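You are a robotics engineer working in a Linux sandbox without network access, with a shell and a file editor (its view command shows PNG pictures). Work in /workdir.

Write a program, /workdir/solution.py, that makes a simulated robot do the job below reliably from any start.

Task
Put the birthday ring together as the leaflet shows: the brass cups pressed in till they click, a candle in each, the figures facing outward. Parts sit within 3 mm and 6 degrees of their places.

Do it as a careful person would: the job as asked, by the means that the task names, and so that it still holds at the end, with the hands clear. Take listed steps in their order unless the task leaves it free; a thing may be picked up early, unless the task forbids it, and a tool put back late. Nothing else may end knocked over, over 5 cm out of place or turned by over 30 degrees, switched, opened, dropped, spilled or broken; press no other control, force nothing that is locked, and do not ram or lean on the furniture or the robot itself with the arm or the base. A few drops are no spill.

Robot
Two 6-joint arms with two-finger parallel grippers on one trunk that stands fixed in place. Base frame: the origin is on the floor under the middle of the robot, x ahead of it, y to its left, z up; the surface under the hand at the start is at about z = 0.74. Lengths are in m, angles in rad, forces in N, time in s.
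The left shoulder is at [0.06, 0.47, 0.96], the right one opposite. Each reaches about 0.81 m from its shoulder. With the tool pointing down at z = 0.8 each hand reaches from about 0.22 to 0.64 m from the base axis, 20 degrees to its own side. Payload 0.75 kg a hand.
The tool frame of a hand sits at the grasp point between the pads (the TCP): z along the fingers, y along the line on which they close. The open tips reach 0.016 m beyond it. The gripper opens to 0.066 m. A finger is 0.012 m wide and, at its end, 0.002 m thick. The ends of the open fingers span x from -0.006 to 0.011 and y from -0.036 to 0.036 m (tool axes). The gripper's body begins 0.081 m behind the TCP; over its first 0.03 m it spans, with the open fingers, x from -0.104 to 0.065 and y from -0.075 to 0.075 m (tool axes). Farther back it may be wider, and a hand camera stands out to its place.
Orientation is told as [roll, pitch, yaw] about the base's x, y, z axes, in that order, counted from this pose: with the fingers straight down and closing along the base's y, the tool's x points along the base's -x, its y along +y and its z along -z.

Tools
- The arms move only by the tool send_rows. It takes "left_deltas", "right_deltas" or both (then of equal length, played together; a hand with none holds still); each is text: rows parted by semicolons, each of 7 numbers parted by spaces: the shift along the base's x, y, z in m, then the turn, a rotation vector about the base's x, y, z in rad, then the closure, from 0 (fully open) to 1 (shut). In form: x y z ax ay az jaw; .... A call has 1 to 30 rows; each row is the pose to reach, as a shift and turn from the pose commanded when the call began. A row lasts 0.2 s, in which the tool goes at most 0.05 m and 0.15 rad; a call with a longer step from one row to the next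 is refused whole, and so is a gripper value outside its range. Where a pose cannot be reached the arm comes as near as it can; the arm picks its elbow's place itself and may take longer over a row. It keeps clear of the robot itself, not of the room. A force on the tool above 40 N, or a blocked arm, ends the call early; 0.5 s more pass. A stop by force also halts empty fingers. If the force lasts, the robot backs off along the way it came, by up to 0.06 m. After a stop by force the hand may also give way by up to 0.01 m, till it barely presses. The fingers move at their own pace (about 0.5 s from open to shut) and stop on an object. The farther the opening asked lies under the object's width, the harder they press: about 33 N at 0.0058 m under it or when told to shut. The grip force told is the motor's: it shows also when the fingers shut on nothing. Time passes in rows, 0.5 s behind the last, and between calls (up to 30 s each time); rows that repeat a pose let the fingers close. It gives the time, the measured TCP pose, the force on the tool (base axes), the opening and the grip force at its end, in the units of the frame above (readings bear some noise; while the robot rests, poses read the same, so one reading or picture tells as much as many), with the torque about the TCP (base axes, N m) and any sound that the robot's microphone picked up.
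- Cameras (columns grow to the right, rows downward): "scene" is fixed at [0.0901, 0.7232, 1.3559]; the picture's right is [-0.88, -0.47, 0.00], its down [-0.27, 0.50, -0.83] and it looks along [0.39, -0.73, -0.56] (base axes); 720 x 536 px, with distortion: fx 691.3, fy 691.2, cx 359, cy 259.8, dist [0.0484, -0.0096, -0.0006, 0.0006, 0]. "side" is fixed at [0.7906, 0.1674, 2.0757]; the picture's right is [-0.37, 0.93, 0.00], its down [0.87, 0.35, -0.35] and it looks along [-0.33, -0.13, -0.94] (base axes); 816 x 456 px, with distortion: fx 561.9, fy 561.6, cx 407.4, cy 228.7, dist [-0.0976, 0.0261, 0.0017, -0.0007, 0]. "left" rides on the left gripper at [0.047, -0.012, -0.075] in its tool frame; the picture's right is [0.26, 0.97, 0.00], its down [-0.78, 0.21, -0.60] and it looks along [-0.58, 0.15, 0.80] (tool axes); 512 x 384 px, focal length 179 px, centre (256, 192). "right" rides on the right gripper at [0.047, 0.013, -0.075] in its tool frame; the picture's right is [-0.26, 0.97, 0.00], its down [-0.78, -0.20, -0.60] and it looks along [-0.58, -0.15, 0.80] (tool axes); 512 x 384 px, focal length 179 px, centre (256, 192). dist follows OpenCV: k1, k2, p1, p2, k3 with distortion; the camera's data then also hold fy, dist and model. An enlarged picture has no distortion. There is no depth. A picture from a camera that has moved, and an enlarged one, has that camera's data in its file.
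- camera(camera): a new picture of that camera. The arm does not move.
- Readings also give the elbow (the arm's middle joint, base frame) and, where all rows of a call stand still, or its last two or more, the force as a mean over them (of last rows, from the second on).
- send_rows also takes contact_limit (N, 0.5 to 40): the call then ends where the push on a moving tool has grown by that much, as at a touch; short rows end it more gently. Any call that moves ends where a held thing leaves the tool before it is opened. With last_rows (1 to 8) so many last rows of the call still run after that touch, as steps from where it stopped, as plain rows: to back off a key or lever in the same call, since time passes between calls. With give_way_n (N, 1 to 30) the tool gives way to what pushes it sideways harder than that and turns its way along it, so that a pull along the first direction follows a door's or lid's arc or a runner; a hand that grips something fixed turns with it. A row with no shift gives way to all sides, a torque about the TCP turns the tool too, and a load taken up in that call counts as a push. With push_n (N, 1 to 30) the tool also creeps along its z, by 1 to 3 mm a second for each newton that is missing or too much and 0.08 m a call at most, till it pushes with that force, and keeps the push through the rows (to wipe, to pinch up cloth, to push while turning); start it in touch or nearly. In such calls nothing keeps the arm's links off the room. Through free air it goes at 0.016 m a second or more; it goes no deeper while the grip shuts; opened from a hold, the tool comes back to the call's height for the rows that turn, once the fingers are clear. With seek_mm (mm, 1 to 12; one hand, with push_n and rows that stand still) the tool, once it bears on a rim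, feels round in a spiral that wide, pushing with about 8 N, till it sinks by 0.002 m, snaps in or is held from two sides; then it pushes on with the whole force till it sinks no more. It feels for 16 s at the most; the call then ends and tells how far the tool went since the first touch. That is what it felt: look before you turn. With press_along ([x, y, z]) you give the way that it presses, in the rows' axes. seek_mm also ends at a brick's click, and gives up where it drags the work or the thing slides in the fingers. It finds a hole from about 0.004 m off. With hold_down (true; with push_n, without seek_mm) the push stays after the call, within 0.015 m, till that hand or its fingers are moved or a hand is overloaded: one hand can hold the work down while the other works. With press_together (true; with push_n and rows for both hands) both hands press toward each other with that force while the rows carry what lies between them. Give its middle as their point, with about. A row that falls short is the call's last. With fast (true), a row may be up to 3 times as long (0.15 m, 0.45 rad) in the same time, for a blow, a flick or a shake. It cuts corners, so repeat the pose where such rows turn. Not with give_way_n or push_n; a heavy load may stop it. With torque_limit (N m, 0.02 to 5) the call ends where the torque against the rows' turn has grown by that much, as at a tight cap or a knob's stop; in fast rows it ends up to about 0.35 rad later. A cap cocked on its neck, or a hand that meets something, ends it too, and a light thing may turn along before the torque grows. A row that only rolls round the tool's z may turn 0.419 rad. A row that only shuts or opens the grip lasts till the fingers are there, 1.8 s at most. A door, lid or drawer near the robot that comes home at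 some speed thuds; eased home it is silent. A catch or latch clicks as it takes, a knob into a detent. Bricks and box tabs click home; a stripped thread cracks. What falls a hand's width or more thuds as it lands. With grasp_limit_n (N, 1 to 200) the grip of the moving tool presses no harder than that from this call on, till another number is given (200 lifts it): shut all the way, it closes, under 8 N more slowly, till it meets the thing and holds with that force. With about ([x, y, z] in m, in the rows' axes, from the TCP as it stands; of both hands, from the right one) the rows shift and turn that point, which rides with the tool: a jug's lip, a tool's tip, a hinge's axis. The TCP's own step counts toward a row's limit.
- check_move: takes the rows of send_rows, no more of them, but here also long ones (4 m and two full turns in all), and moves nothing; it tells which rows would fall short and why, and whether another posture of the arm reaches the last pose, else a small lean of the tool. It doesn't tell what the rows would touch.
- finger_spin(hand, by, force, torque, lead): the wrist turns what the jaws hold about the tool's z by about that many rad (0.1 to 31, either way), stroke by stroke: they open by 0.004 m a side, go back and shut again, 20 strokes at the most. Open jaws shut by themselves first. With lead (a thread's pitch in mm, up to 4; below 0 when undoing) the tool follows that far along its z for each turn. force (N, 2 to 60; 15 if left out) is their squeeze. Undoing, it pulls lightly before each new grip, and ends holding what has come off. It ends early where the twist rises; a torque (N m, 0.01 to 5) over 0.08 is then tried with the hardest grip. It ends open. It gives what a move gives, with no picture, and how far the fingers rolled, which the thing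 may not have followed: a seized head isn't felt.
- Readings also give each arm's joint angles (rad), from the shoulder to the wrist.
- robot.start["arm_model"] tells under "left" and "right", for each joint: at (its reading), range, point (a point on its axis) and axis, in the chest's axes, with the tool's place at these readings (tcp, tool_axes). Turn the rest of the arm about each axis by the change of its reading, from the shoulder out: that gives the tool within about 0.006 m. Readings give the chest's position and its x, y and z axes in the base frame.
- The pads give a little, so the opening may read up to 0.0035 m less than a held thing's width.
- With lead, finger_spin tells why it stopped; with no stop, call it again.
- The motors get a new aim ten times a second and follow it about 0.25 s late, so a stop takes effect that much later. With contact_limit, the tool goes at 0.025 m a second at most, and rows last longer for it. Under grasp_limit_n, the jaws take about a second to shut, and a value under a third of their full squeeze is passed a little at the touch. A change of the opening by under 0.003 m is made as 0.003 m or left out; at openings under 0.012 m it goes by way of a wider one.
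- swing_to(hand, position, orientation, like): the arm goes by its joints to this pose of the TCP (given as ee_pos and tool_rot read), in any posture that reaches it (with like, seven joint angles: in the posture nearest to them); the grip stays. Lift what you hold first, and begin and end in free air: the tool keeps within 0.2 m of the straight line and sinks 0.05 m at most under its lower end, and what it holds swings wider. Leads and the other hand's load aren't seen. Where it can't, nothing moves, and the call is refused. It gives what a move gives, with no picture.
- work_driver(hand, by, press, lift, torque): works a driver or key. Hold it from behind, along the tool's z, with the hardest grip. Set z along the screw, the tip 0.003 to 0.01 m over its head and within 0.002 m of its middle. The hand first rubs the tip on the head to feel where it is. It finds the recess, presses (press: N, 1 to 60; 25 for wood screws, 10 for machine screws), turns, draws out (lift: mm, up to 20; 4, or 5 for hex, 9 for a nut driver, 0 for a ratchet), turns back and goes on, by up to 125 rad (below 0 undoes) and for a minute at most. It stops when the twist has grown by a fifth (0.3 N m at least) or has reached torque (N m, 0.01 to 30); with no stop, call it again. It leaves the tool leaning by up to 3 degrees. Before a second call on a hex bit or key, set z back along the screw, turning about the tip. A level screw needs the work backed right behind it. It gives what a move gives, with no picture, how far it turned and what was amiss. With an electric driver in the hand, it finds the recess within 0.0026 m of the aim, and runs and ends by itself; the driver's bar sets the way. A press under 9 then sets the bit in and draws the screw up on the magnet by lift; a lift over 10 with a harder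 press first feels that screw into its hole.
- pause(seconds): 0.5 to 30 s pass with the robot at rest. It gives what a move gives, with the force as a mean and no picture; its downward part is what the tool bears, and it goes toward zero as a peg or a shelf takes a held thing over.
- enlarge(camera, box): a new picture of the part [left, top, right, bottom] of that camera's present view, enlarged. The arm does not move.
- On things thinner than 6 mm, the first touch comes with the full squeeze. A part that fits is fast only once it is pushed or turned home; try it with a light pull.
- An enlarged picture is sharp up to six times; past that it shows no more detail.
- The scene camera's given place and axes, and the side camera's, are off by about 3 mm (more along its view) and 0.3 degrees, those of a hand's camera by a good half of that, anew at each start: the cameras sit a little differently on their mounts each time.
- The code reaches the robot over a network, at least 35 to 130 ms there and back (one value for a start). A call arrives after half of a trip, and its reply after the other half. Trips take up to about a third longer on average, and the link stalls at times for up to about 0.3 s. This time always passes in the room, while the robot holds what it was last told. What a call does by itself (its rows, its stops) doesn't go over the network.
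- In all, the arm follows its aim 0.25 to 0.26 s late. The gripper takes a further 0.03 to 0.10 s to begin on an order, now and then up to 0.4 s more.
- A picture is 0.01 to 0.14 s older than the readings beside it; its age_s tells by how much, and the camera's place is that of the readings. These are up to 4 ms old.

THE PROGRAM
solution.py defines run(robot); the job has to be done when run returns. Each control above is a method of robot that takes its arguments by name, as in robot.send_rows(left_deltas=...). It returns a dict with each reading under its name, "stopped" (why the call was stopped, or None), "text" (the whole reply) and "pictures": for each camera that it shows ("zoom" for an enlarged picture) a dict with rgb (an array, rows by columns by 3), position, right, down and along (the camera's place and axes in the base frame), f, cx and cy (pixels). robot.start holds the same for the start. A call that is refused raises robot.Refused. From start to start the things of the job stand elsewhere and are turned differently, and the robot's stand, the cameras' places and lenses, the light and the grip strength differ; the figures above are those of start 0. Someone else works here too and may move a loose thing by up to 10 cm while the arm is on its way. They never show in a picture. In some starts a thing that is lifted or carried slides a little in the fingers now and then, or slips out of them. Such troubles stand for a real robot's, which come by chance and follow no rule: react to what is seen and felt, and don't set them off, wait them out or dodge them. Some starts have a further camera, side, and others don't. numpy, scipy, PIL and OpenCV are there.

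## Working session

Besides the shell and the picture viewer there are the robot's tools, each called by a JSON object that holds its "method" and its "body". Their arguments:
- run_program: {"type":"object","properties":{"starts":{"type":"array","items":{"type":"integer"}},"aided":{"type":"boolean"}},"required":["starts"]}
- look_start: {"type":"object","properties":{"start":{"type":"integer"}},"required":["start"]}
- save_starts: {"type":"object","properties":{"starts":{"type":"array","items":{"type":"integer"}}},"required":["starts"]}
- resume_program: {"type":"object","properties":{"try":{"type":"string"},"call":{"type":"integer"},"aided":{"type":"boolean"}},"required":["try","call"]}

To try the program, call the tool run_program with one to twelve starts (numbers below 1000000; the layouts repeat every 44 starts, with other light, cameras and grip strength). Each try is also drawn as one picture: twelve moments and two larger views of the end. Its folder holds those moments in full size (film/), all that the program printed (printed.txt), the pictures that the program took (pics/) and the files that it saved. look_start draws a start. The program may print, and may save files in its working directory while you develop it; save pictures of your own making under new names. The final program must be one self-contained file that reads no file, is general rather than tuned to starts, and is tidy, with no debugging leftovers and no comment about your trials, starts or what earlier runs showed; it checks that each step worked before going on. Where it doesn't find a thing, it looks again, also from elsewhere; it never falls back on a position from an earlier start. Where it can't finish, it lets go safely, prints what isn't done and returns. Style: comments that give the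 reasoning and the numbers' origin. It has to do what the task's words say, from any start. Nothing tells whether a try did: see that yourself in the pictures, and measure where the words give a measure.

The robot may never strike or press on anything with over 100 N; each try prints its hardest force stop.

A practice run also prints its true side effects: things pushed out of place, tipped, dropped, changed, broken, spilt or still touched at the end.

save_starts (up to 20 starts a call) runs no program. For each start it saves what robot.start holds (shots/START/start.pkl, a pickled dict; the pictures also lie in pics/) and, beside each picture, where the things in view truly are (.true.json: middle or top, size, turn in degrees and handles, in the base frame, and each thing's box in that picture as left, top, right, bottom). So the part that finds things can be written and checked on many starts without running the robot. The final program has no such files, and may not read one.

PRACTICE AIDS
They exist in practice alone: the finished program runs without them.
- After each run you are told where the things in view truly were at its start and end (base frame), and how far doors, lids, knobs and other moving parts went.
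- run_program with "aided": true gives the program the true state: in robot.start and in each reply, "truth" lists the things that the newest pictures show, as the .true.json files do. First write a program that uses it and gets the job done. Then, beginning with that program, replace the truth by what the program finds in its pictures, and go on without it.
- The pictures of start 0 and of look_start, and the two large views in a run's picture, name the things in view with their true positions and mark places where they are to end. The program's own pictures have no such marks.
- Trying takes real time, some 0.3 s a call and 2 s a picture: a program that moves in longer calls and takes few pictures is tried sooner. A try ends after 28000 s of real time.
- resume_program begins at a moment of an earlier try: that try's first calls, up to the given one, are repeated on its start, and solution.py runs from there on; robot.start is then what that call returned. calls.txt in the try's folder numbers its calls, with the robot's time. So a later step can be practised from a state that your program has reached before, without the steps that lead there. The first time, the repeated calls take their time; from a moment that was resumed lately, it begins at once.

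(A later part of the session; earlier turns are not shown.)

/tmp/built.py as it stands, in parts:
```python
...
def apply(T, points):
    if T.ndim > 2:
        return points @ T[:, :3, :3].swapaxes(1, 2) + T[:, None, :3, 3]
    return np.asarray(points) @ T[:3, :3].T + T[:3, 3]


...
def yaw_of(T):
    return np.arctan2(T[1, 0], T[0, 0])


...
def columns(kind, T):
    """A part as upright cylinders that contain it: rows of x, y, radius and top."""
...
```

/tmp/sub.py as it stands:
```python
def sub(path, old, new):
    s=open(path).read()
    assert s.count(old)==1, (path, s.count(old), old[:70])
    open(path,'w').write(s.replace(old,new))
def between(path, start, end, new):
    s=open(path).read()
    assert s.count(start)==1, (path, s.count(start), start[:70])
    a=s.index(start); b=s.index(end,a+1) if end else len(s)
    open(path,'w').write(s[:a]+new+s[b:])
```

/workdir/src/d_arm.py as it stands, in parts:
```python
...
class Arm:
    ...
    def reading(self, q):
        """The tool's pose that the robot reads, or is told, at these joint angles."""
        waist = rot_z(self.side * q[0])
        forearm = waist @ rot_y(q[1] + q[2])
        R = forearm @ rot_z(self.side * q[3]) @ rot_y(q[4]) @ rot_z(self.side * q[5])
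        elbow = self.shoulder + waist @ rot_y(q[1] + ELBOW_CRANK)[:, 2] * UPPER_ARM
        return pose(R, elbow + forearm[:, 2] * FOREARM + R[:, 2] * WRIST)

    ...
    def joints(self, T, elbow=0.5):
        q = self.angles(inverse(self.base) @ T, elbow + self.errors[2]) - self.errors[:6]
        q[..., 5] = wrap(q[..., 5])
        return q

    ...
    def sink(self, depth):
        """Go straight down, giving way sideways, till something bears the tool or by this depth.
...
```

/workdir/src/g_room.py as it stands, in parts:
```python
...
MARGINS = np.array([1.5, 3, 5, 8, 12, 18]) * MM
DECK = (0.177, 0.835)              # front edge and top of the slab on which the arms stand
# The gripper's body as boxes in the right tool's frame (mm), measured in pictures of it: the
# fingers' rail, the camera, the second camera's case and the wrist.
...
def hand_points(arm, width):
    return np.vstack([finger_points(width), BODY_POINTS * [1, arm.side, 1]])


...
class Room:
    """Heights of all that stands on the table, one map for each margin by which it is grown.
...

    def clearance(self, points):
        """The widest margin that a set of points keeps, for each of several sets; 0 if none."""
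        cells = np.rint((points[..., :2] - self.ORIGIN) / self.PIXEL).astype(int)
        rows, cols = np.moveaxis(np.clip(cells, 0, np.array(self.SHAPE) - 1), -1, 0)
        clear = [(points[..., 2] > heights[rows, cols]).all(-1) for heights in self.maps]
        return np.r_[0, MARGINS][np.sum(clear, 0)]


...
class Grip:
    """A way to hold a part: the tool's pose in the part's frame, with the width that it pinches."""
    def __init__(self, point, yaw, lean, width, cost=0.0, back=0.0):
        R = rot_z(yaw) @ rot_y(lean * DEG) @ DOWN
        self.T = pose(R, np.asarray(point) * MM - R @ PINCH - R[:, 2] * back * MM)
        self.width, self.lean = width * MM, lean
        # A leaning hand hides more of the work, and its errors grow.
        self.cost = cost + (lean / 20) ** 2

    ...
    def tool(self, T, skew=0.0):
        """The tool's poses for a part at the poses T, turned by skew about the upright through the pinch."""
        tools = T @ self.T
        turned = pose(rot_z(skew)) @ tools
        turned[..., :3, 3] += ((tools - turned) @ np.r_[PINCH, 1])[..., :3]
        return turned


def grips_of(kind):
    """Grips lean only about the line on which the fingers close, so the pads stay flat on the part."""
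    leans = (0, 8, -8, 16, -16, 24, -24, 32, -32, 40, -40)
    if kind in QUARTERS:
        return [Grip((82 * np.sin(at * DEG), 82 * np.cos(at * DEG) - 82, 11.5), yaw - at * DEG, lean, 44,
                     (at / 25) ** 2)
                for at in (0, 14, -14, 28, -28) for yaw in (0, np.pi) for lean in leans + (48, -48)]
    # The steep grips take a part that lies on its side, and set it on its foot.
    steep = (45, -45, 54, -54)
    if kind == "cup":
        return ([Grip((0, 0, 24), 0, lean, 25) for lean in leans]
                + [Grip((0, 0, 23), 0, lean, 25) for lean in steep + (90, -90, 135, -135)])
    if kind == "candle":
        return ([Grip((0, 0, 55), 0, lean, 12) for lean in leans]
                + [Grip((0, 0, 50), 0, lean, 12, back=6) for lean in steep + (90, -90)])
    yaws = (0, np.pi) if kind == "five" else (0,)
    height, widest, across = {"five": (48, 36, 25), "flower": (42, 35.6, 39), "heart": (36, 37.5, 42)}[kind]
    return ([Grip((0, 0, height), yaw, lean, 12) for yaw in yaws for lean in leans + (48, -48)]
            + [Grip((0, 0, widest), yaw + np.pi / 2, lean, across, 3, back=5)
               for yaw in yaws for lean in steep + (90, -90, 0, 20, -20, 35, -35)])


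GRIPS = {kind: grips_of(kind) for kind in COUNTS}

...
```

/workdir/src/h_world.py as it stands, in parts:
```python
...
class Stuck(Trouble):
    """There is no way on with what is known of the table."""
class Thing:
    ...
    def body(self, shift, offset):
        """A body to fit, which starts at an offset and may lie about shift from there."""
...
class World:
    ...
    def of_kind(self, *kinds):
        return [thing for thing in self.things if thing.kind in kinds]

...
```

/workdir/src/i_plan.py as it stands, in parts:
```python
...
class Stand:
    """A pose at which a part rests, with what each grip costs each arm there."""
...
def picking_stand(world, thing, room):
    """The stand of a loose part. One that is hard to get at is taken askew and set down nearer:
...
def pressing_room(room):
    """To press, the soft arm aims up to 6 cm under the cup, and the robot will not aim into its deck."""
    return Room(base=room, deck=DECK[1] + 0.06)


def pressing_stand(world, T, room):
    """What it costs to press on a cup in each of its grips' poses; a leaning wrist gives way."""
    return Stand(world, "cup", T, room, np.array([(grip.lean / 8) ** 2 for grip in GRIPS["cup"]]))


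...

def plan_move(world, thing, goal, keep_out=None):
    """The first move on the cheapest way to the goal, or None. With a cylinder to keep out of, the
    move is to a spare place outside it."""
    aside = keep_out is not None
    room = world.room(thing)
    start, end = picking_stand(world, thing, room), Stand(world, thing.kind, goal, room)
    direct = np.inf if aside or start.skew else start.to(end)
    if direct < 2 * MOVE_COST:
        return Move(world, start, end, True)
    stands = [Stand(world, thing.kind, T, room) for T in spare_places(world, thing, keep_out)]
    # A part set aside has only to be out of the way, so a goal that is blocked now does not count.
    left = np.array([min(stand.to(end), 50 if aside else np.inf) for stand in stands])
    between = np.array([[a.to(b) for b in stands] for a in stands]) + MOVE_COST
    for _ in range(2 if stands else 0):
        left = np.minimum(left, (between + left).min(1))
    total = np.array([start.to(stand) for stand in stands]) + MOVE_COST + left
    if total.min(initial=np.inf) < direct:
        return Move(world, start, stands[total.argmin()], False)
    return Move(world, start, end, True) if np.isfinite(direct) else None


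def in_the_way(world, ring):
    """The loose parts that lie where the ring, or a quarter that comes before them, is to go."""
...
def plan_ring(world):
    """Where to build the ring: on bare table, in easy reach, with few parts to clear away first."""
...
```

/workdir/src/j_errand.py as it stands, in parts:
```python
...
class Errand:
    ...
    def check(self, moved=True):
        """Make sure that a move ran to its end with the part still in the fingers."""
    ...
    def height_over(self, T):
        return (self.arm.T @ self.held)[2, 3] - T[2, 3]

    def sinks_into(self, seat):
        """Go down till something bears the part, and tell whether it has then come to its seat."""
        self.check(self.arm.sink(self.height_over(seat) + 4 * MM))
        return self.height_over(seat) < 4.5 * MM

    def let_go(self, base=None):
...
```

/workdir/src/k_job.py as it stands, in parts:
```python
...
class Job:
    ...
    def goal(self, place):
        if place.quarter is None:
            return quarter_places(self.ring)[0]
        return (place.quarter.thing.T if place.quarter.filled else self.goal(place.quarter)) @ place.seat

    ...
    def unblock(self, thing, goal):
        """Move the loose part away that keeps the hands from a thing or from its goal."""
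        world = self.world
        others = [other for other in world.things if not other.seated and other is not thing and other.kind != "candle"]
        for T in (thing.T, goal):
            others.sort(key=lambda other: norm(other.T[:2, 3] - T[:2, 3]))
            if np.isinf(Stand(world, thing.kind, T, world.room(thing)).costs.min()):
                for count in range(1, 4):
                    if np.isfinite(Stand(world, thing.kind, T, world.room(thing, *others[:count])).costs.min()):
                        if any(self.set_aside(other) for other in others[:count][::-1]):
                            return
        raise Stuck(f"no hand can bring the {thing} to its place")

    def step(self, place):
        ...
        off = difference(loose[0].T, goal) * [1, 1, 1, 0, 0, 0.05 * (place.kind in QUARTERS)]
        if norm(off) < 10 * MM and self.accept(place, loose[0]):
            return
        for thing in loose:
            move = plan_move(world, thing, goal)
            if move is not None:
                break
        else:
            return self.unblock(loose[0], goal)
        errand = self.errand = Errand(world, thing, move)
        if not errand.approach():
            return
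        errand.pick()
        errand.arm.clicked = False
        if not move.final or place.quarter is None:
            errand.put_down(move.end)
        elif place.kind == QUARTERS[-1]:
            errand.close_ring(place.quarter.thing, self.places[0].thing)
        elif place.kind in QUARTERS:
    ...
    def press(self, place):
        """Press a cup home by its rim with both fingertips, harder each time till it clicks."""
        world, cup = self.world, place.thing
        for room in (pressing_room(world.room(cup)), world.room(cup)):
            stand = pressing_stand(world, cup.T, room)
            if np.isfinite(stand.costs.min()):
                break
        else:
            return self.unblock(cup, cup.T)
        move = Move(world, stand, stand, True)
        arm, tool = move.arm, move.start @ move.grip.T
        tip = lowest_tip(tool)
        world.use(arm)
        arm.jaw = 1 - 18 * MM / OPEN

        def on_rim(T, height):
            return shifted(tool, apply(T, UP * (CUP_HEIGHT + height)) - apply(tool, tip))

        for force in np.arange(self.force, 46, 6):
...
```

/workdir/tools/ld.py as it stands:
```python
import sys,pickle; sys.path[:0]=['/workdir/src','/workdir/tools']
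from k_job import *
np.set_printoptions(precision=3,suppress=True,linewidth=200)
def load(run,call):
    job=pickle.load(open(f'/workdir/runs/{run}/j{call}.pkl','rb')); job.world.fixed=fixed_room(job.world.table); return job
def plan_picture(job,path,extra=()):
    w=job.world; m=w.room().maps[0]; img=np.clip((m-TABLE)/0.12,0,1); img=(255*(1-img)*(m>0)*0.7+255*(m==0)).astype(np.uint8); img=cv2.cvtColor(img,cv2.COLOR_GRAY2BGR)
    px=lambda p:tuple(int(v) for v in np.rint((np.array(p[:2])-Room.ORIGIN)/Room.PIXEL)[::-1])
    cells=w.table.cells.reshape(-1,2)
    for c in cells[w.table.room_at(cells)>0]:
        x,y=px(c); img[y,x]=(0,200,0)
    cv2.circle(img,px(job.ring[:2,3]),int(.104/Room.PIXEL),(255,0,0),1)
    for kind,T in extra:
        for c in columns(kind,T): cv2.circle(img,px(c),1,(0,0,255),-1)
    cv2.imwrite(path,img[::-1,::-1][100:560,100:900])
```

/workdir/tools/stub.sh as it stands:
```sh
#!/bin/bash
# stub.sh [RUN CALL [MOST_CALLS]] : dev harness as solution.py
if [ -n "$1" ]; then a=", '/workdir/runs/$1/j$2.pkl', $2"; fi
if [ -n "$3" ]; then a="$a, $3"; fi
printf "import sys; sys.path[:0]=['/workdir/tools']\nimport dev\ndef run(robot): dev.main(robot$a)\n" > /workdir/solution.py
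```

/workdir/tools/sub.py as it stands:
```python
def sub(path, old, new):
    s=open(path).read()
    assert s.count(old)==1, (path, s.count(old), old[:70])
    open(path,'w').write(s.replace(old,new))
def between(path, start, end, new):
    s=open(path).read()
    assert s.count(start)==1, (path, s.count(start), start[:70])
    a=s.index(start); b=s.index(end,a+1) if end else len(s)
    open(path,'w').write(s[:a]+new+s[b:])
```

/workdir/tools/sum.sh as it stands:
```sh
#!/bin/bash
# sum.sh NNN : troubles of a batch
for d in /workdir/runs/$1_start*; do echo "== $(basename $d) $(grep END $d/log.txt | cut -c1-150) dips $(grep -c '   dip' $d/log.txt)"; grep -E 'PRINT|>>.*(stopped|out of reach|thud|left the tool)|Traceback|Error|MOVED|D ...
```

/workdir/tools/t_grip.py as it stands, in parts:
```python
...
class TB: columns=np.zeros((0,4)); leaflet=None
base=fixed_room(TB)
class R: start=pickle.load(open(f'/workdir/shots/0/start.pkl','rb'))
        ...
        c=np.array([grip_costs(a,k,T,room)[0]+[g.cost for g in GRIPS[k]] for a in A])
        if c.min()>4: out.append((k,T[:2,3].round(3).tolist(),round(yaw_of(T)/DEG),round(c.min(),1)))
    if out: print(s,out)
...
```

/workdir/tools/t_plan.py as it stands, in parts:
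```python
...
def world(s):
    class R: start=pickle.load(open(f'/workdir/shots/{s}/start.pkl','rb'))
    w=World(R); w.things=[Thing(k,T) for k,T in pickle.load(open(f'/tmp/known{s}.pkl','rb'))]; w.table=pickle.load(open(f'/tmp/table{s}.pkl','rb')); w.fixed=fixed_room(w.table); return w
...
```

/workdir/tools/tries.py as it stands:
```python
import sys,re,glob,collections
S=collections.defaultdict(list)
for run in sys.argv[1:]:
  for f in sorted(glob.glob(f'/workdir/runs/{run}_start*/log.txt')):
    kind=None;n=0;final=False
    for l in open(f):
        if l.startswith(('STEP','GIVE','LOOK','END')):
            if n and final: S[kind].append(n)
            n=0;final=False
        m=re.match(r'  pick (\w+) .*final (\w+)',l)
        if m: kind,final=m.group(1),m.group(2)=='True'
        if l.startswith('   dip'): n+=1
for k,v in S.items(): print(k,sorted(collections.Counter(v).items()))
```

View /tmp/m.png

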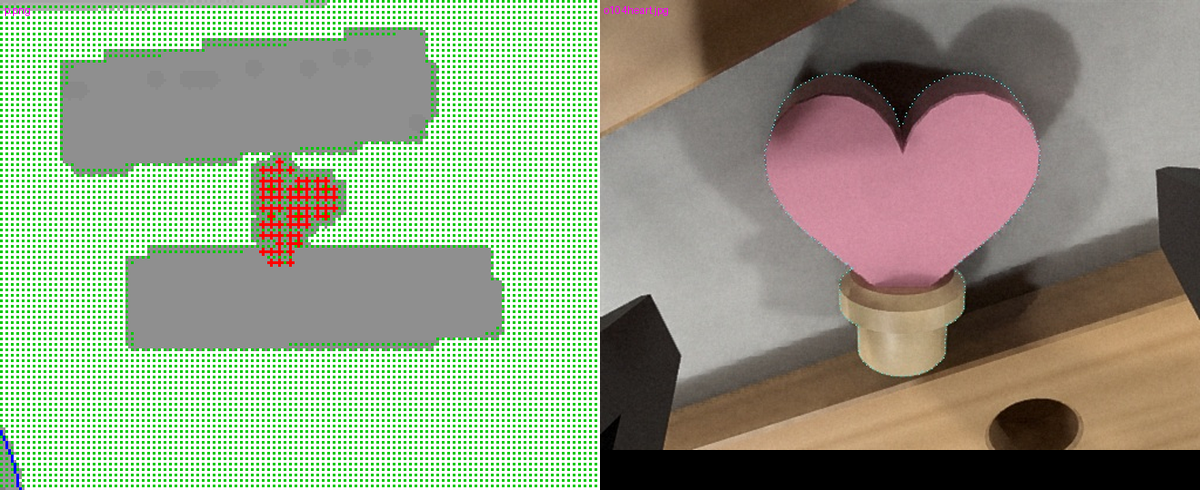

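```bash
cd /workdir; cat > /tmp/e2.py <<'E'
import sys; sys.path[:0]=['/workdir/tools']
from sub import *
G='/workdir/src/g_room.py'; I='/workdir/src/i_plan.py'; J='/workdir/src/j_errand.py'; K='/workdir/src/k_job.py'
between(G,"    # The steep grips take a part that lies on its side","GRIPS = {kind",'''    # The steep grips take a part that lies on its side. Up to 54 degrees they can also set it on
    # its foot; the others only move it to where those reach it.
    steep = tuple(side * lean for lean in (45, 54, 72, 90, 108, 126) for side in (1, -1))
    if kind == "cup":
        return ([Grip((0, 0, 24), 0, lean, 25) for lean in leans]
                + [Grip((0, 0, 23), 0, lean, 25) for lean in steep + (135, -135)])
    if kind == "candle":
        return ([Grip((0, 0, 55), 0, lean, 12) for lean in leans]
                + [Grip((0, 0, 50), 0, lean, 12, back=6) for lean in steep])
    yaws = (0, np.pi) if kind == "five" else (0,)
    height, widest, across = {"five": (48, 36, 25), "flower": (42, 35.6, 39), "heart": (36, 37.5, 42)}[kind]
    return ([Grip((0, 0, height), yaw, lean, 12) for yaw in yaws for lean in leans + (48, -48)]
            + [Grip((0, 0, widest), yaw + np.pi / 2, lean, across, 3, back=5)
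               for yaw in yaws for lean in steep + (0, 20, -20, 35, -35)])


''')
sub(G,"self.cost = cost + (lean / 20) ** 2","self.cost = cost + (min(abs(lean), 70) / 20) ** 2")
sub(G,'''    def clearance(self, points):''','''    def tightened(self):
        """The room with 3 mm off every side of every thing, which is about what the maps overstate."""
        room = Room()
        room.maps = ndimage.grey_erosion(self.maps, (1, 5, 5))
        return room

    def clearance(self, points):''')
sub(I,'''def plan_move(world, thing, goal, keep_out=None):
    """The first move on the cheapest way to the goal, or None. With a cylinder to keep out of, the
    move is to a spare place outside it."""
    aside = keep_out is not None
    room = world.room(thing)
    start, end = picking_stand(world, thing, room), Stand(world, thing.kind, goal, room)
''','''def plan_move(world, thing, goal, keep_out=None, tight=False):
    """The first move on the cheapest way to the goal, or None. With a cylinder to keep out of, the
    move is to a spare place outside it. In a tight pick the fingers may brush the part's neighbours."""
    aside = keep_out is not None
    room = world.room(thing)
    start = picking_stand(world, thing, room.tightened() if tight else room)
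    end = Stand(world, thing.kind, goal, room)
''')
sub(J,'''        self.check(self.arm.sink(self.height_over(seat) + 4 * MM))
        return self.height_over(seat) < 4.5 * MM
''','''        moved = self.arm.sink(self.height_over(seat) + 4 * MM)
        seated = self.height_over(seat) < 4.5 * MM
        self.check(moved or seated)
        return seated
''')
sub(K,'''        """Move the loose part away that keeps the hands from a thing or from its goal."""''','''        """Move the loose part away that keeps the hands from a thing or from its goal, if one does."""''')
sub(K,'''others[:count][::-1]):
                            return
        raise Stuck(f"no hand can bring the {thing} to its place")
''','''others[:count][::-1]):
                            return True
        return False
''')
sub(K,'''        else:
            return self.unblock(loose[0], goal)
        errand''','''        else:
            if self.unblock(thing, goal):
                return
            move = plan_move(world, thing, goal, tight=True)
            if move is None:
                raise Stuck(f"no hand can bring the {thing} to its place")
        errand''')
sub(K,'''        else:
            return self.unblock(cup, cup.T)
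''','''        else:
            if self.unblock(cup, cup.T):
                return
            raise Stuck("no hand can press a cup home")
''')
E
python3 /tmp/e2.py; cd tools; cat > /tmp/t3.py <<'E'
import sys,time; sys.path[:0]=['/workdir/tools']
from ld import *
for call in (567,631,692,753):
    job=load('042_start24',call); w=job.world; th=w.of_kind('heart')[0]
    for tight in (False,True):
        t=time.time(); m=plan_move(w,th,job.goal(job.places[-1]),tight=tight); print(call,tight,m and (m.arm.name,m.grip.lean,m.grip.width,m.skew/DEG,m.end[:2,3],m.arm.joints(m.grip.tool(m.start,m.skew))[2]),round(time.time()-t,1))
E
python3 /tmp/t3.py; sed -i 's/^base=fixed_room(TB)/base=Room(base=fixed_room(TB),deck=float(sys.argv[1]) if sys.argv[1:] else DECK[1])/; s/if c.min()>4:/if c.min()>3 and T[0,3]<.3:/; s/round(c.min(),1)/round(float(c.min()),1)/' t_grip.py; sed -i '1i import sys' t_grip.py; (python3 t_grip.py 0.835 > /tmp/g1.txt &  python3 t_grip.py 0.85 > /tmp/g2.txt; wait); cat /tmp/g1.txt /tmp/g2.txt
```

```text
567 False ('right', 108, 0.042, 7.0, array([ 0.335, -0.175]), np.float64(1.2285906229381116)) 4.0
567 True ('right', 108, 0.042, 0.0, array([ 0.335, -0.175]), np.float64(1.2104567692071058)) 3.8
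631 False ('right', -108, 0.042, 14.0, array([ 0.335, -0.175]), np.float64(1.236100466766105)) 3.9
631 True ('right', -108, 0.042, 0.0, array([ 0.335, -0.175]), np.float64(1.2122613340605084)) 3.8
692 False ('right', -108, 0.042, 14.0, array([ 0.335, -0.175]), np.float64(1.2494115538884005)) 3.8
692 True ('right', -108, 0.042, 0.0, array([ 0.335, -0.175]), np.float64(1.2178991820588554)) 3.9
753 False ('right', -108, 0.042, 14.0, array([ 0.335, -0.175]), np.float64(1.25573015125966)) 3.8
753 True ('right', -108, 0.042, 7.0, array([ 0.335, -0.175]), np.float64(1.2424173113517865)) 4.0
2026
19 [('yellow', [0.227, 0.322], 90, 6.5)]
22 [('cup', [0.224, -0.424], 113, 3.5)]
23 [('heart', [0.221, -0.184], 97, 4.3)]
29 [('yellow', [0.243, 0.083], -86, 3.3)]
40.36575770378113
2026
19 [('yellow', [0.227, 0.322], 90, 6.5)]
22 [('cup', [0.224, -0.424], 113, 3.5)]
23 [('heart', [0.221, -0.184], 97, 4.3)]
29 [('yellow', [0.243, 0.083], -86, 6.5), ('heart', [0.225, -0.069], 77, 3.4)]
30 [('heart', [0.252, -0.384], 88, 3.7)]
40.44322991371155
```

```bash
cd /workdir/tools; cat > /tmp/t3.py <<'E'
import sys,time; sys.path[:0]=['/workdir/tools']
from ld import *
job=pickle.load(open('/workdir/runs/042_start23/end.pkl','rb')); a=job.world.arms[1]
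q=np.array([1208,821,1298,-92,1093,-374])*1e-3
for name,T in (('true',a.tool(q)),('read',a.reading(q))):
    P=apply(T,hand_points(a,.045)); d=np.hypot(np.maximum(P[:,0]-DECK[0],0),np.maximum(P[:,2]-DECK[1],0)); print(name,T[:3,3],T[:3,0],T[:3,2],d.min(),P[d.argmin()])
E
python3 /tmp/t3.py; grep -h "out of reach" ../runs/03[0-9]_*/log.txt ../runs/04*/log.txt | cut -c1-200 | head
```

```text
true [0.252 0.014 0.76 ] [0.015 0.993 0.115] [ 0.01   0.115 -0.993] 0.0015686755146804288 [ 0.176 -0.022  0.837]
read [0.254 0.006 0.766] [0.054 0.994 0.096] [ 0.052  0.093 -0.994] 0.005313713116559815 [ 0.173 -0.025  0.84 ]
    >> 273 send_rows right hand out of reach, approached as far as the arm can: row 5 (row 5: the arm would meet the robot's body; short by 0.006 m and 0.017 rad)
    >> 334 send_rows right hand out of reach, approached as far as the arm can: row 5 (row 5: the arm would meet the robot's body; short by 0.01 m and 0.017 rad)
    >> 226 send_rows left hand out of reach, approached as far as the arm can: row 2 (row 2: the arm would meet the robot's body; short by 0.006 m and 0.0 rad)
```

```bash
cd /workdir; python3 - <<'E'
import sys; sys.path[:0]=['/workdir/tools']
from sub import *
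G='/workdir/src/g_room.py'; I='/workdir/src/i_plan.py'
sub(G,"DECK = (0.177, 0.835)              # front edge and top of the slab on which the arms stand\n",
"""# Front edge and top of the slab on which the arms stand. The top is taken 10 mm too high, since
# a sinking hand aims that far under itself and the robot will not aim into its own body.
DECK = (0.177, 0.843)
""")
sub(I,'''    """To press, the soft arm aims up to 6 cm under the cup, and the robot will not aim into its deck."""
    return Room(base=room, deck=DECK[1] + 0.06)''','''    """To press, the soft arm aims up to 5 cm lower still, and that too has to clear the deck."""
    return Room(base=room, deck=DECK[1] + 0.05)''')
E
cd tools; nproc; cat > t_site.py <<'E'
import sys,time,glob,re; sys.path[:0]=['/workdir/tools']
from ld import *
from multiprocessing import Pool
def one(d):
    call=min(int(re.search(r'j(\d+)',f.split('/')[-1])[1]) for f in glob.glob(d+'/j*.pkl'))
    if call>130: return d,'late'
    job=load(d.split('/')[-1],call); w=job.world; old=job.site; t=time.time(); job.site=plan_ring(w); t=time.time()-t
    ring=[(p.kind,job.goal(p)) for p in job.places]
    c=[round(float(Stand(w,p.kind,job.goal(p),Room(np.vstack([np.zeros((0,4))]+[columns(*r) for r in ring[:i]]),w.fixed)).costs.min()),1) for i,p in enumerate(job.places)]
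    pr=max(pressing_stand(w,job.goal(p),pressing_room(w.fixed)).costs.min() for p in job.places if p.kind=='cup')
    return d.split('/')[-1],old[:2,3],job.site[:2,3],round(yaw_of(job.site)/DEG),'q',max(c[:4]),'cup',max(c[4:9]),'press %.1f'%pr,'candle',max(c[9:14]),'fig',max(c[14:]),'aside',len(in_the_way(w,job.site)),round(t)
if __name__=='__main__':
    for r in Pool(4).imap(one,[d for a in sys.argv[1:] for d in sorted(glob.glob(f'/workdir/runs/{a}_start*'))]): print(*r)
E
time python3 t_site.py 042 036
```

```text
2
042_start18 [0.404 0.044] [0.404 0.044] 90 q 0.8 cup 3.6 press 1.6 candle 0.6 fig 6.0 aside 3 36
042_start19 [0.344 0.044] [0.344 0.044] 60 q 0.6 cup 3.4 press 1.4 candle 0.5 fig 0.7 aside 2 42
042_start20 [0.308 0.044] [0.308 0.044] -60 q 0.9 cup 3.2 press 1.4 candle 0.3 fig 1.7 aside 1 43
042_start21 [0.404 0.02 ] [0.404 0.02 ] -150 q 0.5 cup 4.5 press 5.1 candle 1.0 fig 3.7 aside 1 37
042_start22 [ 0.344 -0.064] [ 0.344 -0.064] 90 q 1.0 cup 3.3 press 1.4 candle 0.4 fig 0.7 aside 1 41
042_start23 [0.332 0.02 ] [0.332 0.02 ] 180 q 4.0 cup 3.6 press 1.6 candle 0.6 fig 0.6 aside 2 41
042_start24 [ 0.404 -0.028] [ 0.404 -0.028] 120 q 0.8 cup 3.9 press 2.0 candle 0.6 fig 6.7 aside 1 38
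042_start25 [ 0.344 -0.004] [ 0.344 -0.004] -120 q 0.4 cup 3.3 press 0.5 candle 0.3 fig 1.6 aside 0 42
036_start10 [0.368 0.008] [0.368 0.008] -120 q 0.5 cup 3.3 press 0.9 candle 0.3 fig 2.9 aside 0 39
036_start11 [ 0.356 -0.004] [ 0.356 -0.004] 90 q 0.8 cup 3.6 press 1.6 candle 0.6 fig 0.8 aside 0 41
036_start12 [0.356 0.044] [0.356 0.044] 180 q 0.5 cup 4.0 press 2.4 candle 0.6 fig 0.6 aside 2 37
036_start13 [0.404 0.044] [0.404 0.044] 90 q 0.8 cup 3.5 press 1.5 candle 0.6 fig 5.8 aside 1 36
036_start14 [ 0.404 -0.064] [ 0.404 -0.064] 30 q 1.9 cup 4.1 press 3.2 candle 0.6 fig 4.6 aside 3 35
036_start15 [ 0.356 -0.004] [ 0.356 -0.004] -120 q 1.1 cup 3.3 press 1.1 candle 0.3 fig 2.1 aside 2 38
036_start16 [ 0.404 -0.016] [ 0.404 -0.016] 0 q 2.3 cup 4.1 press 3.4 candle 0.6 fig 3.1 aside 3 36
036_start17 [0.368 0.02 ] [0.368 0.02 ] -120 q 0.5 cup 3.3 press 0.8 candle 0.3 fig 3.1 aside 0 37
real	2m49.564s
user	5m33.202s
sys	0m0.352s
```

```bash
cd /workdir; tools/stub.sh; cat solution.py
```

```text
import sys; sys.path[:0]=['/workdir/tools']
import dev
def run(robot): dev.main(robot)
```

{"method": "run_program", "body": {"starts": [26,27,28,29,30,31,32,33,34], "aided": true}}

```text
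start 26: the program ran to its end; ended at 985 s after 634 calls; force stops 0; side effects: none; picture: runs/043_start26/film.png
truly, at the start (base frame, m): ring quarter middle [0.392, 0.115, 0.749], turned 2.0 degrees; ring quarter middle [0.554, 0.265, 0.749], turned -99.0 degrees; ring quarter middle [0.306, 0.281, 0.749], turned -2.0 degrees; ring quarter middle [0.442, 0.257, 0.749], turned -96.0 degrees; birthday candle middle [0.566, -0.077, 0.785], turned -176.0 degrees; birthday candle middle [0.568, -0.116, 0.785], turned -176.0 degrees; birthday candle middle [0.571, -0.155, 0.785], turned -176.0 degrees; birthday candle middle [0.573, -0.194, 0.785], turned -176.0 degrees; birthday candle middle [0.575, -0.233, 0.785], turned -176.0 degrees; heart figure middle [0.4, -0.216, 0.764], turned -114.0 degrees; flower figure middle [0.534, -0.001, 0.768], turned -32.0 degrees; five figure middle [0.433, 0.042, 0.771], turned -21.0 degrees; brass candle cup middle [0.392, -0.061, 0.752], turned 31.0 degrees; brass candle cup middle [0.274, 0.125, 0.752], turned -53.0 degrees; brass candle cup middle [0.366, 0.033, 0.752], turned -106.0 degrees; brass candle cup middle [0.286, -0.132, 0.752], turned 28.0 degrees
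truly, at the end (base frame, m): ring quarter middle [0.418, -0.003, 0.749], turned -121.0 degrees; ring quarter middle [0.393, 0.099, 0.749], turned -32.0 degrees; ring quarter middle [0.293, 0.074, 0.749], turned 59.0 degrees; ring quarter middle [0.317, -0.028, 0.749], turned 149.0 degrees; birthday candle middle [0.405, -0.032, 0.798], turned -122.0 degrees; birthday candle middle [0.422, 0.084, 0.798], turned -112.0 degrees; birthday candle middle [0.368, 0.117, 0.798], turned -81.0 degrees; birthday candle middle [0.274, 0.048, 0.798], turned 171.0 degrees; birthday candle middle [0.289, -0.013, 0.798], turned -138.0 degrees; heart figure middle [0.343, -0.046, 0.771], turned 171.0 degrees; flower figure middle [0.437, 0.022, 0.775], turned -99.0 degrees; five figure middle [0.307, 0.102, 0.778], turned -144.0 degrees; brass candle cup middle [0.274, 0.048, 0.761], turned 43.0 degrees; brass candle cup middle [0.421, 0.084, 0.761], turned -14.0 degrees; brass candle cup middle [0.404, -0.032, 0.761], turned -104.0 degrees; brass candle cup middle [0.368, 0.117, 0.761], turned -82.0 degrees
undone 0

start 27: the program ran to its end; ended at 935 s after 639 calls; force stops 0; side effects: none; picture: runs/043_start27/film.png
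truly, at the start (base frame, m): ring quarter middle [0.534, 0.13, 0.749], turned -71.0 degrees; ring quarter middle [0.523, 0.331, 0.749], turned 72.0 degrees; ring quarter middle [0.262, 0.315, 0.749], turned 107.0 degrees; ring quarter middle [0.406, 0.312, 0.749], turned 84.0 degrees; birthday candle middle [0.561, -0.043, 0.785], turned 179.0 degrees; birthday candle middle [0.56, -0.082, 0.785], turned 179.0 degrees; birthday candle middle [0.56, -0.121, 0.785], turned 179.0 degrees; birthday candle middle [0.559, -0.159, 0.785], turned 179.0 degrees; birthday candle middle [0.558, -0.198, 0.785], turned 179.0 degrees; heart figure middle [0.27, 0.021, 0.764], turned -4.0 degrees; flower figure middle [0.423, -0.003, 0.768], turned -27.0 degrees; five figure middle [0.433, 0.147, 0.771], turned -111.0 degrees; brass candle cup middle [0.392, -0.16, 0.752], turned 67.0 degrees; brass candle cup middle [0.402, 0.055, 0.752], turned 83.0 degrees; brass candle cup middle [0.35, -0.003, 0.752], turned -42.0 degrees; brass candle cup middle [0.302, 0.121, 0.752], turned -125.0 degrees
truly, at the end (base frame, m): ring quarter middle [0.423, 0.011, 0.749], turned -119.0 degrees; ring quarter middle [0.395, 0.112, 0.749], turned -30.0 degrees; ring quarter middle [0.294, 0.085, 0.749], turned 61.0 degrees; ring quarter middle [0.323, -0.016, 0.749], turned 150.0 degrees; birthday candle middle [0.41, -0.018, 0.798], turned 114.0 degrees; birthday candle middle [0.423, 0.099, 0.798], turned -117.0 degrees; birthday candle middle [0.369, 0.131, 0.798], turned -98.0 degrees; birthday candle middle [0.277, 0.059, 0.798], turned 170.0 degrees; birthday candle middle [0.294, -0.002, 0.798], turned -146.0 degrees; heart figure middle [0.349, -0.034, 0.771], turned -8.0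 degrees; flower figure middle [0.44, 0.037, 0.775], turned -96.0 degrees; five figure middle [0.308, 0.114, 0.778], turned -141.0 degrees; brass candle cup middle [0.409, -0.018, 0.761], turned 6.0 degrees; brass candle cup middle [0.423, 0.099, 0.761], turned 85.0 degrees; brass candle cup middle [0.277, 0.059, 0.761], turned -34.0 degrees; brass candle cup middle [0.369, 0.13, 0.761], turned -105.0 degrees
undone 0

start 28: the program ran to its end; ended at 945 s after 636 calls; force stops 0; side effects: none; picture: runs/043_start28/film.png
truly, at the start (base frame, m): ring quarter middle [0.441, 0.028, 0.749], turned 11.0 degrees; ring quarter middle [0.541, 0.231, 0.749], turned -23.0 degrees; ring quarter middle [0.265, 0.094, 0.749], turned 67.0 degrees; ring quarter middle [0.397, 0.172, 0.749], turned -93.0 degrees; birthday candle middle [0.527, -0.208, 0.785], turned -179.0 degrees; birthday candle middle [0.528, -0.247, 0.785], turned -179.0 degrees; birthday candle middle [0.529, -0.286, 0.785], turned -179.0 degrees; birthday candle middle [0.53, -0.325, 0.785], turned -179.0 degrees; birthday candle middle [0.53, -0.364, 0.785], turned -179.0 degrees; heart figure middle [0.342, -0.272, 0.764], turned 9.0 degrees; flower figure middle [0.275, -0.023, 0.768], turned -76.0 degrees; five figure middle [0.324, -0.025, 0.771], turned 132.0 degrees; brass candle cup middle [0.505, -0.126, 0.752], turned 99.0 degrees; brass candle cup middle [0.501, -0.066, 0.752], turned -166.0 degrees; brass candle cup middle [0.339, -0.108, 0.752], turned -112.0 degrees; brass candle cup middle [0.439, -0.114, 0.752], turned 88.0 degrees
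truly, at the end (base frame, m): ring quarter middle [0.274, -0.091, 0.749], turned 150.0 degrees; ring quarter middle [0.374, -0.064, 0.749], turned -119.0 degrees; ring quarter middle [0.346, 0.038, 0.749], turned -30.0 degrees; ring quarter middle [0.246, 0.01, 0.749], turned 61.0 degrees; birthday candle middle [0.245, -0.077, 0.798], turned 161.0 degrees; birthday candle middle [0.36, -0.093, 0.798], turned 146.0 degrees; birthday candle middle [0.391, -0.037, 0.798], turned 146.0 degrees; birthday candle middle [0.32, 0.056, 0.798], turned -62.0 degrees; birthday candle middle [0.259, 0.039, 0.798], turned -142.0 degrees; heart figure middle [0.229, -0.017, 0.771], turned 83.0 degrees; flower figure middle [0.3, -0.109, 0.775], turned 173.0 degrees; five figure middle [0.375, 0.024, 0.778], turned 127.0 degrees; brass candle cup middle [0.32, 0.056, 0.761], turned 134.0 degrees; brass candle cup middle [0.391, -0.037, 0.761], turned 101.0 degrees; brass candle cup middle [0.259, 0.039, 0.761], turned -116.0 degrees; brass candle cup middle [0.36, -0.093, 0.761], turned 47.0 degrees
undone 0

start 29: the program ran to its end; ended at 963 s after 643 calls; force stops 0; side effects: none; picture: runs/043_start29/film.png
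truly, at the start (base frame, m): ring quarter middle [0.47, -0.054, 0.749], turned 8.0 degrees; ring quarter middle [0.472, 0.058, 0.749], turned -16.0 degrees; ring quarter middle [0.234, 0.082, 0.749], turned -86.0 degrees; ring quarter middle [0.351, 0.221, 0.749], turned -177.0 degrees; birthday candle middle [0.505, -0.162, 0.785], turned -178.0 degrees; birthday candle middle [0.507, -0.201, 0.785], turned -178.0 degrees; birthday candle middle [0.508, -0.24, 0.785], turned -178.0 degrees; birthday candle middle [0.51, -0.279, 0.785], turned -178.0 degrees; birthday candle middle [0.512, -0.318, 0.785], turned -178.0 degrees; heart figure middle [0.225, -0.069, 0.764], turned 77.0 degrees; flower figure middle [0.276, -0.185, 0.768], turned -178.0 degrees; five figure middle [0.262, -0.244, 0.771], turned -142.0 degrees; brass candle cup middle [0.329, -0.176, 0.752], turned 16.0 degrees; brass candle cup middle [0.326, -0.249, 0.752], turned -173.0 degrees; brass candle cup middle [0.353, 0.134, 0.752], turned 42.0 degrees; brass candle cup middle [0.29, -0.069, 0.752], turned 5.0 degrees
truly, at the end (base frame, m): ring quarter middle [0.389, -0.088, 0.749], turned -148.0 degrees; ring quarter middle [0.413, 0.014, 0.749], turned -59.0 degrees; ring quarter middle [0.312, 0.038, 0.749], turned 32.0 degrees; ring quarter middle [0.288, -0.064, 0.749], turned 122.0 degrees; birthday candle middle [0.364, -0.107, 0.798], turned 149.0 degrees; birthday candle middle [0.431, -0.011, 0.798], turned -55.0 degrees; birthday candle middle [0.399, 0.043, 0.798], turned -77.0 degrees; birthday candle middle [0.284, 0.023, 0.798], turned 161.0 degrees; birthday candle middle [0.269, -0.039, 0.798], turned -125.0 degrees; heart figure middle [0.303, -0.092, 0.771],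 turned 144.0 degrees; flower figure middle [0.417, -0.073, 0.775], turned -125.0 degrees; five figure middle [0.337, 0.057, 0.778], turned -170.0 degrees; brass candle cup middle [0.364, -0.107, 0.761], turned 99.0 degrees; brass candle cup middle [0.284, 0.023, 0.761], turned -122.0 degrees; brass candle cup middle [0.431, -0.012, 0.761], turned -159.0 degrees; brass candle cup middle [0.269, -0.039, 0.761], turned 36.0 degrees
undone 0

start 30: the program ran to its end; ended at 893 s after 576 calls; force stops 0; side effects: none; picture: runs/043_start30/film.png
truly, at the start (base frame, m): ring quarter middle [0.462, -0.106, 0.749], turned 171.0 degrees; ring quarter middle [0.59, 0.159, 0.749], turned -152.0 degrees; ring quarter middle [0.279, 0.15, 0.749], turned 63.0 degrees; ring quarter middle [0.439, 0.098, 0.749], turned -92.0 degrees; birthday candle middle [0.52, -0.266, 0.785], turned 178.0 degrees; birthday candle middle [0.518, -0.305, 0.785], turned 178.0 degrees; birthday candle middle [0.517, -0.344, 0.785], turned 178.0 degrees; birthday candle middle [0.515, -0.383, 0.785], turned 178.0 degrees; birthday candle middle [0.514, -0.422, 0.785], turned 178.0 degrees; heart figure middle [0.252, -0.384, 0.764], turned 88.0 degrees; flower figure middle [0.375, -0.187, 0.768], turned 91.0 degrees; five figure middle [0.321, -0.283, 0.771], turned -101.0 degrees; brass candle cup middle [0.264, -0.227, 0.752], turned -62.0 degrees; brass candle cup middle [0.461, -0.187, 0.752], turned -19.0 degrees; brass candle cup middle [0.239, -0.076, 0.752], turned -90.0 degrees; brass candle cup middle [0.312, -0.179, 0.752], turned 163.0 degrees
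truly, at the end (base frame, m): ring quarter middle [0.299, 0.0, 0.749], turned 59.0 degrees; ring quarter middle [0.325, -0.101, 0.749], turned 150.0 degrees; ring quarter middle [0.426, -0.075, 0.749], turned -121.0 degrees; ring quarter middle [0.401, 0.026, 0.749], turned -30.0 degrees; birthday candle middle [0.313, 0.029, 0.798], turned -30.0 degrees; birthday candle middle [0.297, -0.087, 0.798], turned 139.0 degrees; birthday candle middle [0.351, -0.119, 0.798], turned 137.0 degrees; birthday candle middle [0.445, -0.049, 0.798], turned 117.0 degrees; birthday candle middle [0.43, 0.012, 0.798], turned -129.0 degrees; heart figure middle [0.375, 0.044, 0.771], turned -8.0 degrees; flower figure middle [0.281, -0.025, 0.775], turned 81.0 degrees; five figure middle [0.413, -0.103, 0.778], turned 37.0 degrees; brass candle cup middle [0.445, -0.049, 0.761], turned -142.0 degrees; brass candle cup middle [0.351, -0.119, 0.761], turned -15.0 degrees; brass candle cup middle [0.313, 0.029, 0.761], turned 140.0 degrees; brass candle cup middle [0.296, -0.087, 0.761], turned -173.0 degrees
undone 0

start 31: the program ran to its end; ended at 960 s after 624 calls; force stops 0; side effects: none; picture: runs/043_start31/film.png
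truly, at the start (base frame, m): ring quarter middle [0.462, -0.036, 0.749], turned 99.0 degrees; ring quarter middle [0.503, 0.138, 0.749], turned 89.0 degrees; ring quarter middle [0.257, 0.194, 0.749], turned 79.0 degrees; ring quarter middle [0.37, 0.121, 0.749], turned -88.0 degrees; birthday candle middle [0.506, -0.218, 0.785], turned -176.0 degrees; birthday candle middle [0.508, -0.257, 0.785], turned -176.0 degrees; birthday candle middle [0.511, -0.296, 0.785], turned -176.0 degrees; birthday candle middle [0.513, -0.335, 0.785], turned -176.0 degrees; birthday candle middle [0.516, -0.374, 0.785], turned -176.0 degrees; heart figure middle [0.305, -0.369, 0.764], turned 116.0 degrees; flower figure middle [0.683, -0.382, 0.768], turned 151.0 degrees; five figure middle [0.368, -0.128, 0.771], turned -48.0 degrees; brass candle cup middle [0.383, -0.053, 0.752], turned -99.0 degrees; brass candle cup middle [0.309, -0.259, 0.752], turned -23.0 degrees; brass candle cup middle [0.243, -0.335, 0.752], turned -98.0 degrees; brass candle cup middle [0.366, -0.18, 0.752], turned -161.0 degrees
truly, at the end (base frame, m): ring quarter middle [0.252, 0.031, 0.749], turned 60.0 degrees; ring quarter middle [0.28, -0.069, 0.749], turned 151.0 degrees; ring quarter middle [0.381, -0.041, 0.749], turned -120.0 degrees; ring quarter middle [0.353, 0.059, 0.749], turned -29.0 degrees; birthday candle middle [0.266, 0.059, 0.798], turned -32.0 degrees; birthday candle middle [0.251, -0.056, 0.798], turned 165.0 degrees; birthday candle middle [0.306, -0.087, 0.798], turned 149.0 degrees; birthday candle middle [0.398, -0.015, 0.798], turned -45.0 degrees; birthday candle middle [0.382, 0.046, 0.798], turned -168.0 degrees; heart figure middle [0.327, 0.077, 0.771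], turned -7.0 degrees; flower figure middle [0.234, 0.005, 0.775], turned -98.0 degrees; five figure middle [0.367, -0.07, 0.778], turned 38.0 degrees; brass candle cup middle [0.265, 0.06, 0.761], turned -104.0 degrees; brass candle cup middle [0.398, -0.015, 0.761], turned -77.0 degrees; brass candle cup middle [0.382, 0.046, 0.761], turned 166.0 degrees; brass candle cup middle [0.306, -0.087, 0.761], turned 135.0 degrees
undone 0

start 32: the program ran to its end; ended at 907 s after 595 calls; force stops 0; side effects: none; picture: runs/043_start32/film.png
truly, at the start (base frame, m): ring quarter middle [0.46, -0.065, 0.749], turned 138.0 degrees; ring quarter middle [0.462, 0.113, 0.749], turned -90.0 degrees; ring quarter middle [0.258, 0.147, 0.749], turned 103.0 degrees; ring quarter middle [0.37, 0.181, 0.749], turned -80.0 degrees; birthday candle middle [0.525, -0.204, 0.785], turned 180.0 degrees; birthday candle middle [0.525, -0.243, 0.785], turned 180.0 degrees; birthday candle middle [0.525, -0.282, 0.785], turned 180.0 degrees; birthday candle middle [0.525, -0.321, 0.785], turned 180.0 degrees; birthday candle middle [0.525, -0.36, 0.785], turned 180.0 degrees; heart figure middle [0.633, -0.347, 0.764], turned -28.0 degrees; flower figure middle [0.331, -0.232, 0.768], turned 63.0 degrees; five figure middle [0.247, -0.198, 0.771], turned 132.0 degrees; brass candle cup middle [0.35, -0.138, 0.752], turned 48.0 degrees; brass candle cup middle [0.235, -0.045, 0.752], turned -41.0 degrees; brass candle cup middle [0.473, -0.368, 0.752], turned 87.0 degrees; brass candle cup middle [0.471, -0.311, 0.752], turned -106.0 degrees
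truly, at the end (base frame, m): ring quarter middle [0.297, -0.043, 0.749], turned 119.0 degrees; ring quarter middle [0.397, -0.071, 0.749], turned -150.0 degrees; ring quarter middle [0.425, 0.03, 0.749], turned -61.0 degrees; ring quarter middle [0.325, 0.057, 0.749], turned 30.0 degrees; birthday candle middle [0.279, -0.016, 0.798], turned 158.0 degrees; birthday candle middle [0.371, -0.089, 0.798], turned 141.0 degrees; birthday candle middle [0.426, -0.058, 0.798], turned -52.0 degrees; birthday candle middle [0.412, 0.059, 0.798], turned -74.0 degrees; birthday candle middle [0.352, 0.075, 0.798], turned -128.0 degrees; heart figure middle [0.297, 0.044, 0.771], turned -128.0 degrees; flower figure middle [0.311, -0.071, 0.775], turned 141.0 degrees; five figure middle [0.443, 0.004, 0.778], turned 97.0 degrees; brass candle cup middle [0.371, -0.089, 0.761], turned 32.0 degrees; brass candle cup middle [0.279, -0.017, 0.761], turned 44.0 degrees; brass candle cup middle [0.351, 0.075, 0.761], turned -51.0 degrees; brass candle cup middle [0.412, 0.059, 0.761], turned -43.0 degrees
undone 0

start 33: the program ran to its end; ended at 927 s after 594 calls; force stops 0; side effects: none; picture: runs/043_start33/film.png
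truly, at the start (base frame, m): ring quarter middle [0.415, -0.036, 0.749], turned 45.0 degrees; ring quarter middle [0.499, 0.125, 0.749], turned -23.0 degrees; ring quarter middle [0.323, 0.166, 0.749], turned -105.0 degrees; ring quarter middle [0.432, 0.288, 0.749], turned -81.0 degrees; birthday candle middle [0.569, -0.128, 0.785], turned 167.0 degrees; birthday candle middle [0.561, -0.166, 0.785], turned 167.0 degrees; birthday candle middle [0.552, -0.204, 0.785], turned 167.0 degrees; birthday candle middle [0.543, -0.242, 0.785], turned 167.0 degrees; birthday candle middle [0.534, -0.28, 0.785], turned 167.0 degrees; heart figure middle [0.286, -0.025, 0.764], turned -95.0 degrees; flower figure middle [0.36, -0.226, 0.768], turned -126.0 degrees; five figure middle [0.377, -0.327, 0.771], turned 114.0 degrees; brass candle cup middle [0.374, -0.166, 0.752], turned -69.0 degrees; brass candle cup middle [0.237, -0.013, 0.752], turned -24.0 degrees; brass candle cup middle [0.272, -0.161, 0.752], turned -13.0 degrees; brass candle cup middle [0.289, -0.239, 0.752], turned 87.0 degrees
truly, at the end (base frame, m): ring quarter middle [0.444, -0.071, 0.749], turned -120.0 degrees; ring quarter middle [0.417, 0.03, 0.749], turned -30.0 degrees; ring quarter middle [0.316, 0.004, 0.749], turned 59.0 degrees; ring quarter middle [0.342, -0.097, 0.749], turned 150.0 degrees; birthday candle middle [0.43, -0.099, 0.798], turned 170.0 degrees; birthday candle middle [0.446, 0.017, 0.798], turned 140.0 degrees; birthday candle middle [0.391, 0.049, 0.798], turned 145.0 degrees; birthday candle middle [0.298, -0.022, 0.798], turned 158.0 degrees; birthday candle middle [0.314, -0.084, 0.798], turned -154.0 degrees; heart figure middle [0.368, -0.115, 0.771],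 turned 174.0 degrees; flower figure middle [0.462, -0.045, 0.775], turned 82.0 degrees; five figure middle [0.33, 0.032, 0.778], turned -143.0 degrees; brass candle cup middle [0.43, -0.099, 0.761], turned -74.0 degrees; brass candle cup middle [0.446, 0.017, 0.761], turned 135.0 degrees; brass candle cup middle [0.391, 0.048, 0.761], turned 153.0 degrees; brass candle cup middle [0.298, -0.022, 0.761], turned 107.0 degrees
undone 0

start 34: the program ran to its end; ended at 1092 s after 691 calls; force stops 0; side effects: none; picture: runs/043_start34/film.png
truly, at the start (base frame, m): ring quarter middle [0.533, -0.004, 0.749], turned 15.0 degrees; ring quarter middle [0.552, 0.267, 0.749], turned 89.0 degrees; ring quarter middle [0.308, 0.181, 0.749], turned -76.0 degrees; ring quarter middle [0.412, 0.164, 0.749], turned 98.0 degrees; birthday candle middle [0.549, -0.121, 0.785], turned -166.0 degrees; birthday candle middle [0.559, -0.159, 0.785], turned -166.0 degrees; birthday candle middle [0.569, -0.197, 0.785], turned -166.0 degrees; birthday candle middle [0.578, -0.235, 0.785], turned -166.0 degrees; birthday candle middle [0.588, -0.273, 0.785], turned -166.0 degrees; heart figure middle [0.328, -0.054, 0.764], turned -163.0 degrees; flower figure middle [0.33, -0.119, 0.768], turned -67.0 degrees; five figure middle [0.552, 0.099, 0.771], turned -17.0 degrees; brass candle cup middle [0.379, -0.237, 0.752], turned -10.0 degrees; brass candle cup middle [0.386, -0.07, 0.752], turned 92.0 degrees; brass candle cup middle [0.408, -0.17, 0.752], turned 177.0 degrees; brass candle cup middle [0.313, -0.217, 0.752], turned 177.0 degrees
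truly, at the end (base frame, m): ring quarter middle [0.416, -0.049, 0.749], turned -119.0 degrees; ring quarter middle [0.388, 0.053, 0.749], turned -31.0 degrees; ring quarter middle [0.288, 0.025, 0.749], turned 61.0 degrees; ring quarter middle [0.316, -0.076, 0.749], turned 150.0 degrees; birthday candle middle [0.403, -0.078, 0.798], turned -33.0 degrees; birthday candle middle [0.417, 0.039, 0.798], turned -100.0 degrees; birthday candle middle [0.362, 0.071, 0.798], turned -80.0 degrees; birthday candle middle [0.271, -0.001, 0.798], turned 37.0 degrees; birthday candle middle [0.287, -0.063, 0.798], turned -138.0 degrees; heart figure middle [0.342, -0.094, 0.771], turned 172.0 degrees; flower figure middle [0.433, -0.022, 0.775], turned 83.0 degrees; five figure middle [0.302, 0.054, 0.778], turned -141.0 degrees; brass candle cup middle [0.362, 0.071, 0.761], turned -96.0 degrees; brass candle cup middle [0.287, -0.063, 0.761], turned 101.0 degrees; brass candle cup middle [0.403, -0.078, 0.761], turned -145.0 degrees; brass candle cup middle [0.417, 0.039, 0.761], turned 41.0 degrees
undone 0
```

```bash
cd /workdir; tools/sum.sh 043 8; python3 tools/tries.py 043; grep -h SKEW runs/043*/log.txt | cut -c1-140
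```

```text
== 043_start26 END 634 t 985.4 cpu 69 [] dips 23
      1 MOVED 155 brass candle cup [0.527, 0.104, 0.752] tilt 0 from belief 59 mm
      1  the cup is not where it was.
== 043_start27 END 639 t 935.2 cpu 65 [] dips 24
== 043_start28 END 636 t 944.6 cpu 68 [] dips 27
      1 MOVED 189 ring quarter [0.408, 0.254, 0.749] tilt 0 from belief 86 mm
      1  the red quarter is not where it was.
== 043_start29 END 643 t 963.4 cpu 64 [] dips 27
      1 MOVED 208 brass candle cup [0.377, -0.161, 0.753] tilt 1 from belief 47 mm
      1  the cup is not where it was.
      1  the candle cannot be made out in the fingers.
== 043_start30 END 576 t 893.4 cpu 65 [] dips 24
      1 MOVED 272 brass candle cup [0.25, -0.146, 0.752] tilt 0 from belief 78 mm
      1  the cup is not where it was.
== 043_start31 END 624 t 959.8 cpu 66 [] dips 25
      1  the cup is not where it was.
== 043_start32 END 595 t 906.5 cpu 63 [] dips 25
      1    DRIFT 325 left [ -7.2 -21.    9.6   2.5   1.2   2. ]
== 043_start33 END 594 t 926.5 cpu 61 [] dips 25
      1 MOVED 128 ring quarter [0.363, 0.24, 0.749] tilt 0 from belief 82 mm
      1  the yellow quarter is not where it was.
== 043_start34 END 691 t 1092.3 cpu 67 [] dips 25
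      1     >> 173 send_rows stopped in row 7 (left hand): the held thing left the tool; the commanded pose is now the measured one
      1  the green quarter slipped out of the fingers.
      1  the blue quarter is not where it was.
green [(1, 9)]
yellow [(1, 9)]
red [(2, 7), (4, 2)]
cup [(1, 44), (2, 1)]
candle [(1, 45)]
five [(1, 9)]
flower [(1, 9)]
heart [(1, 9)]
```

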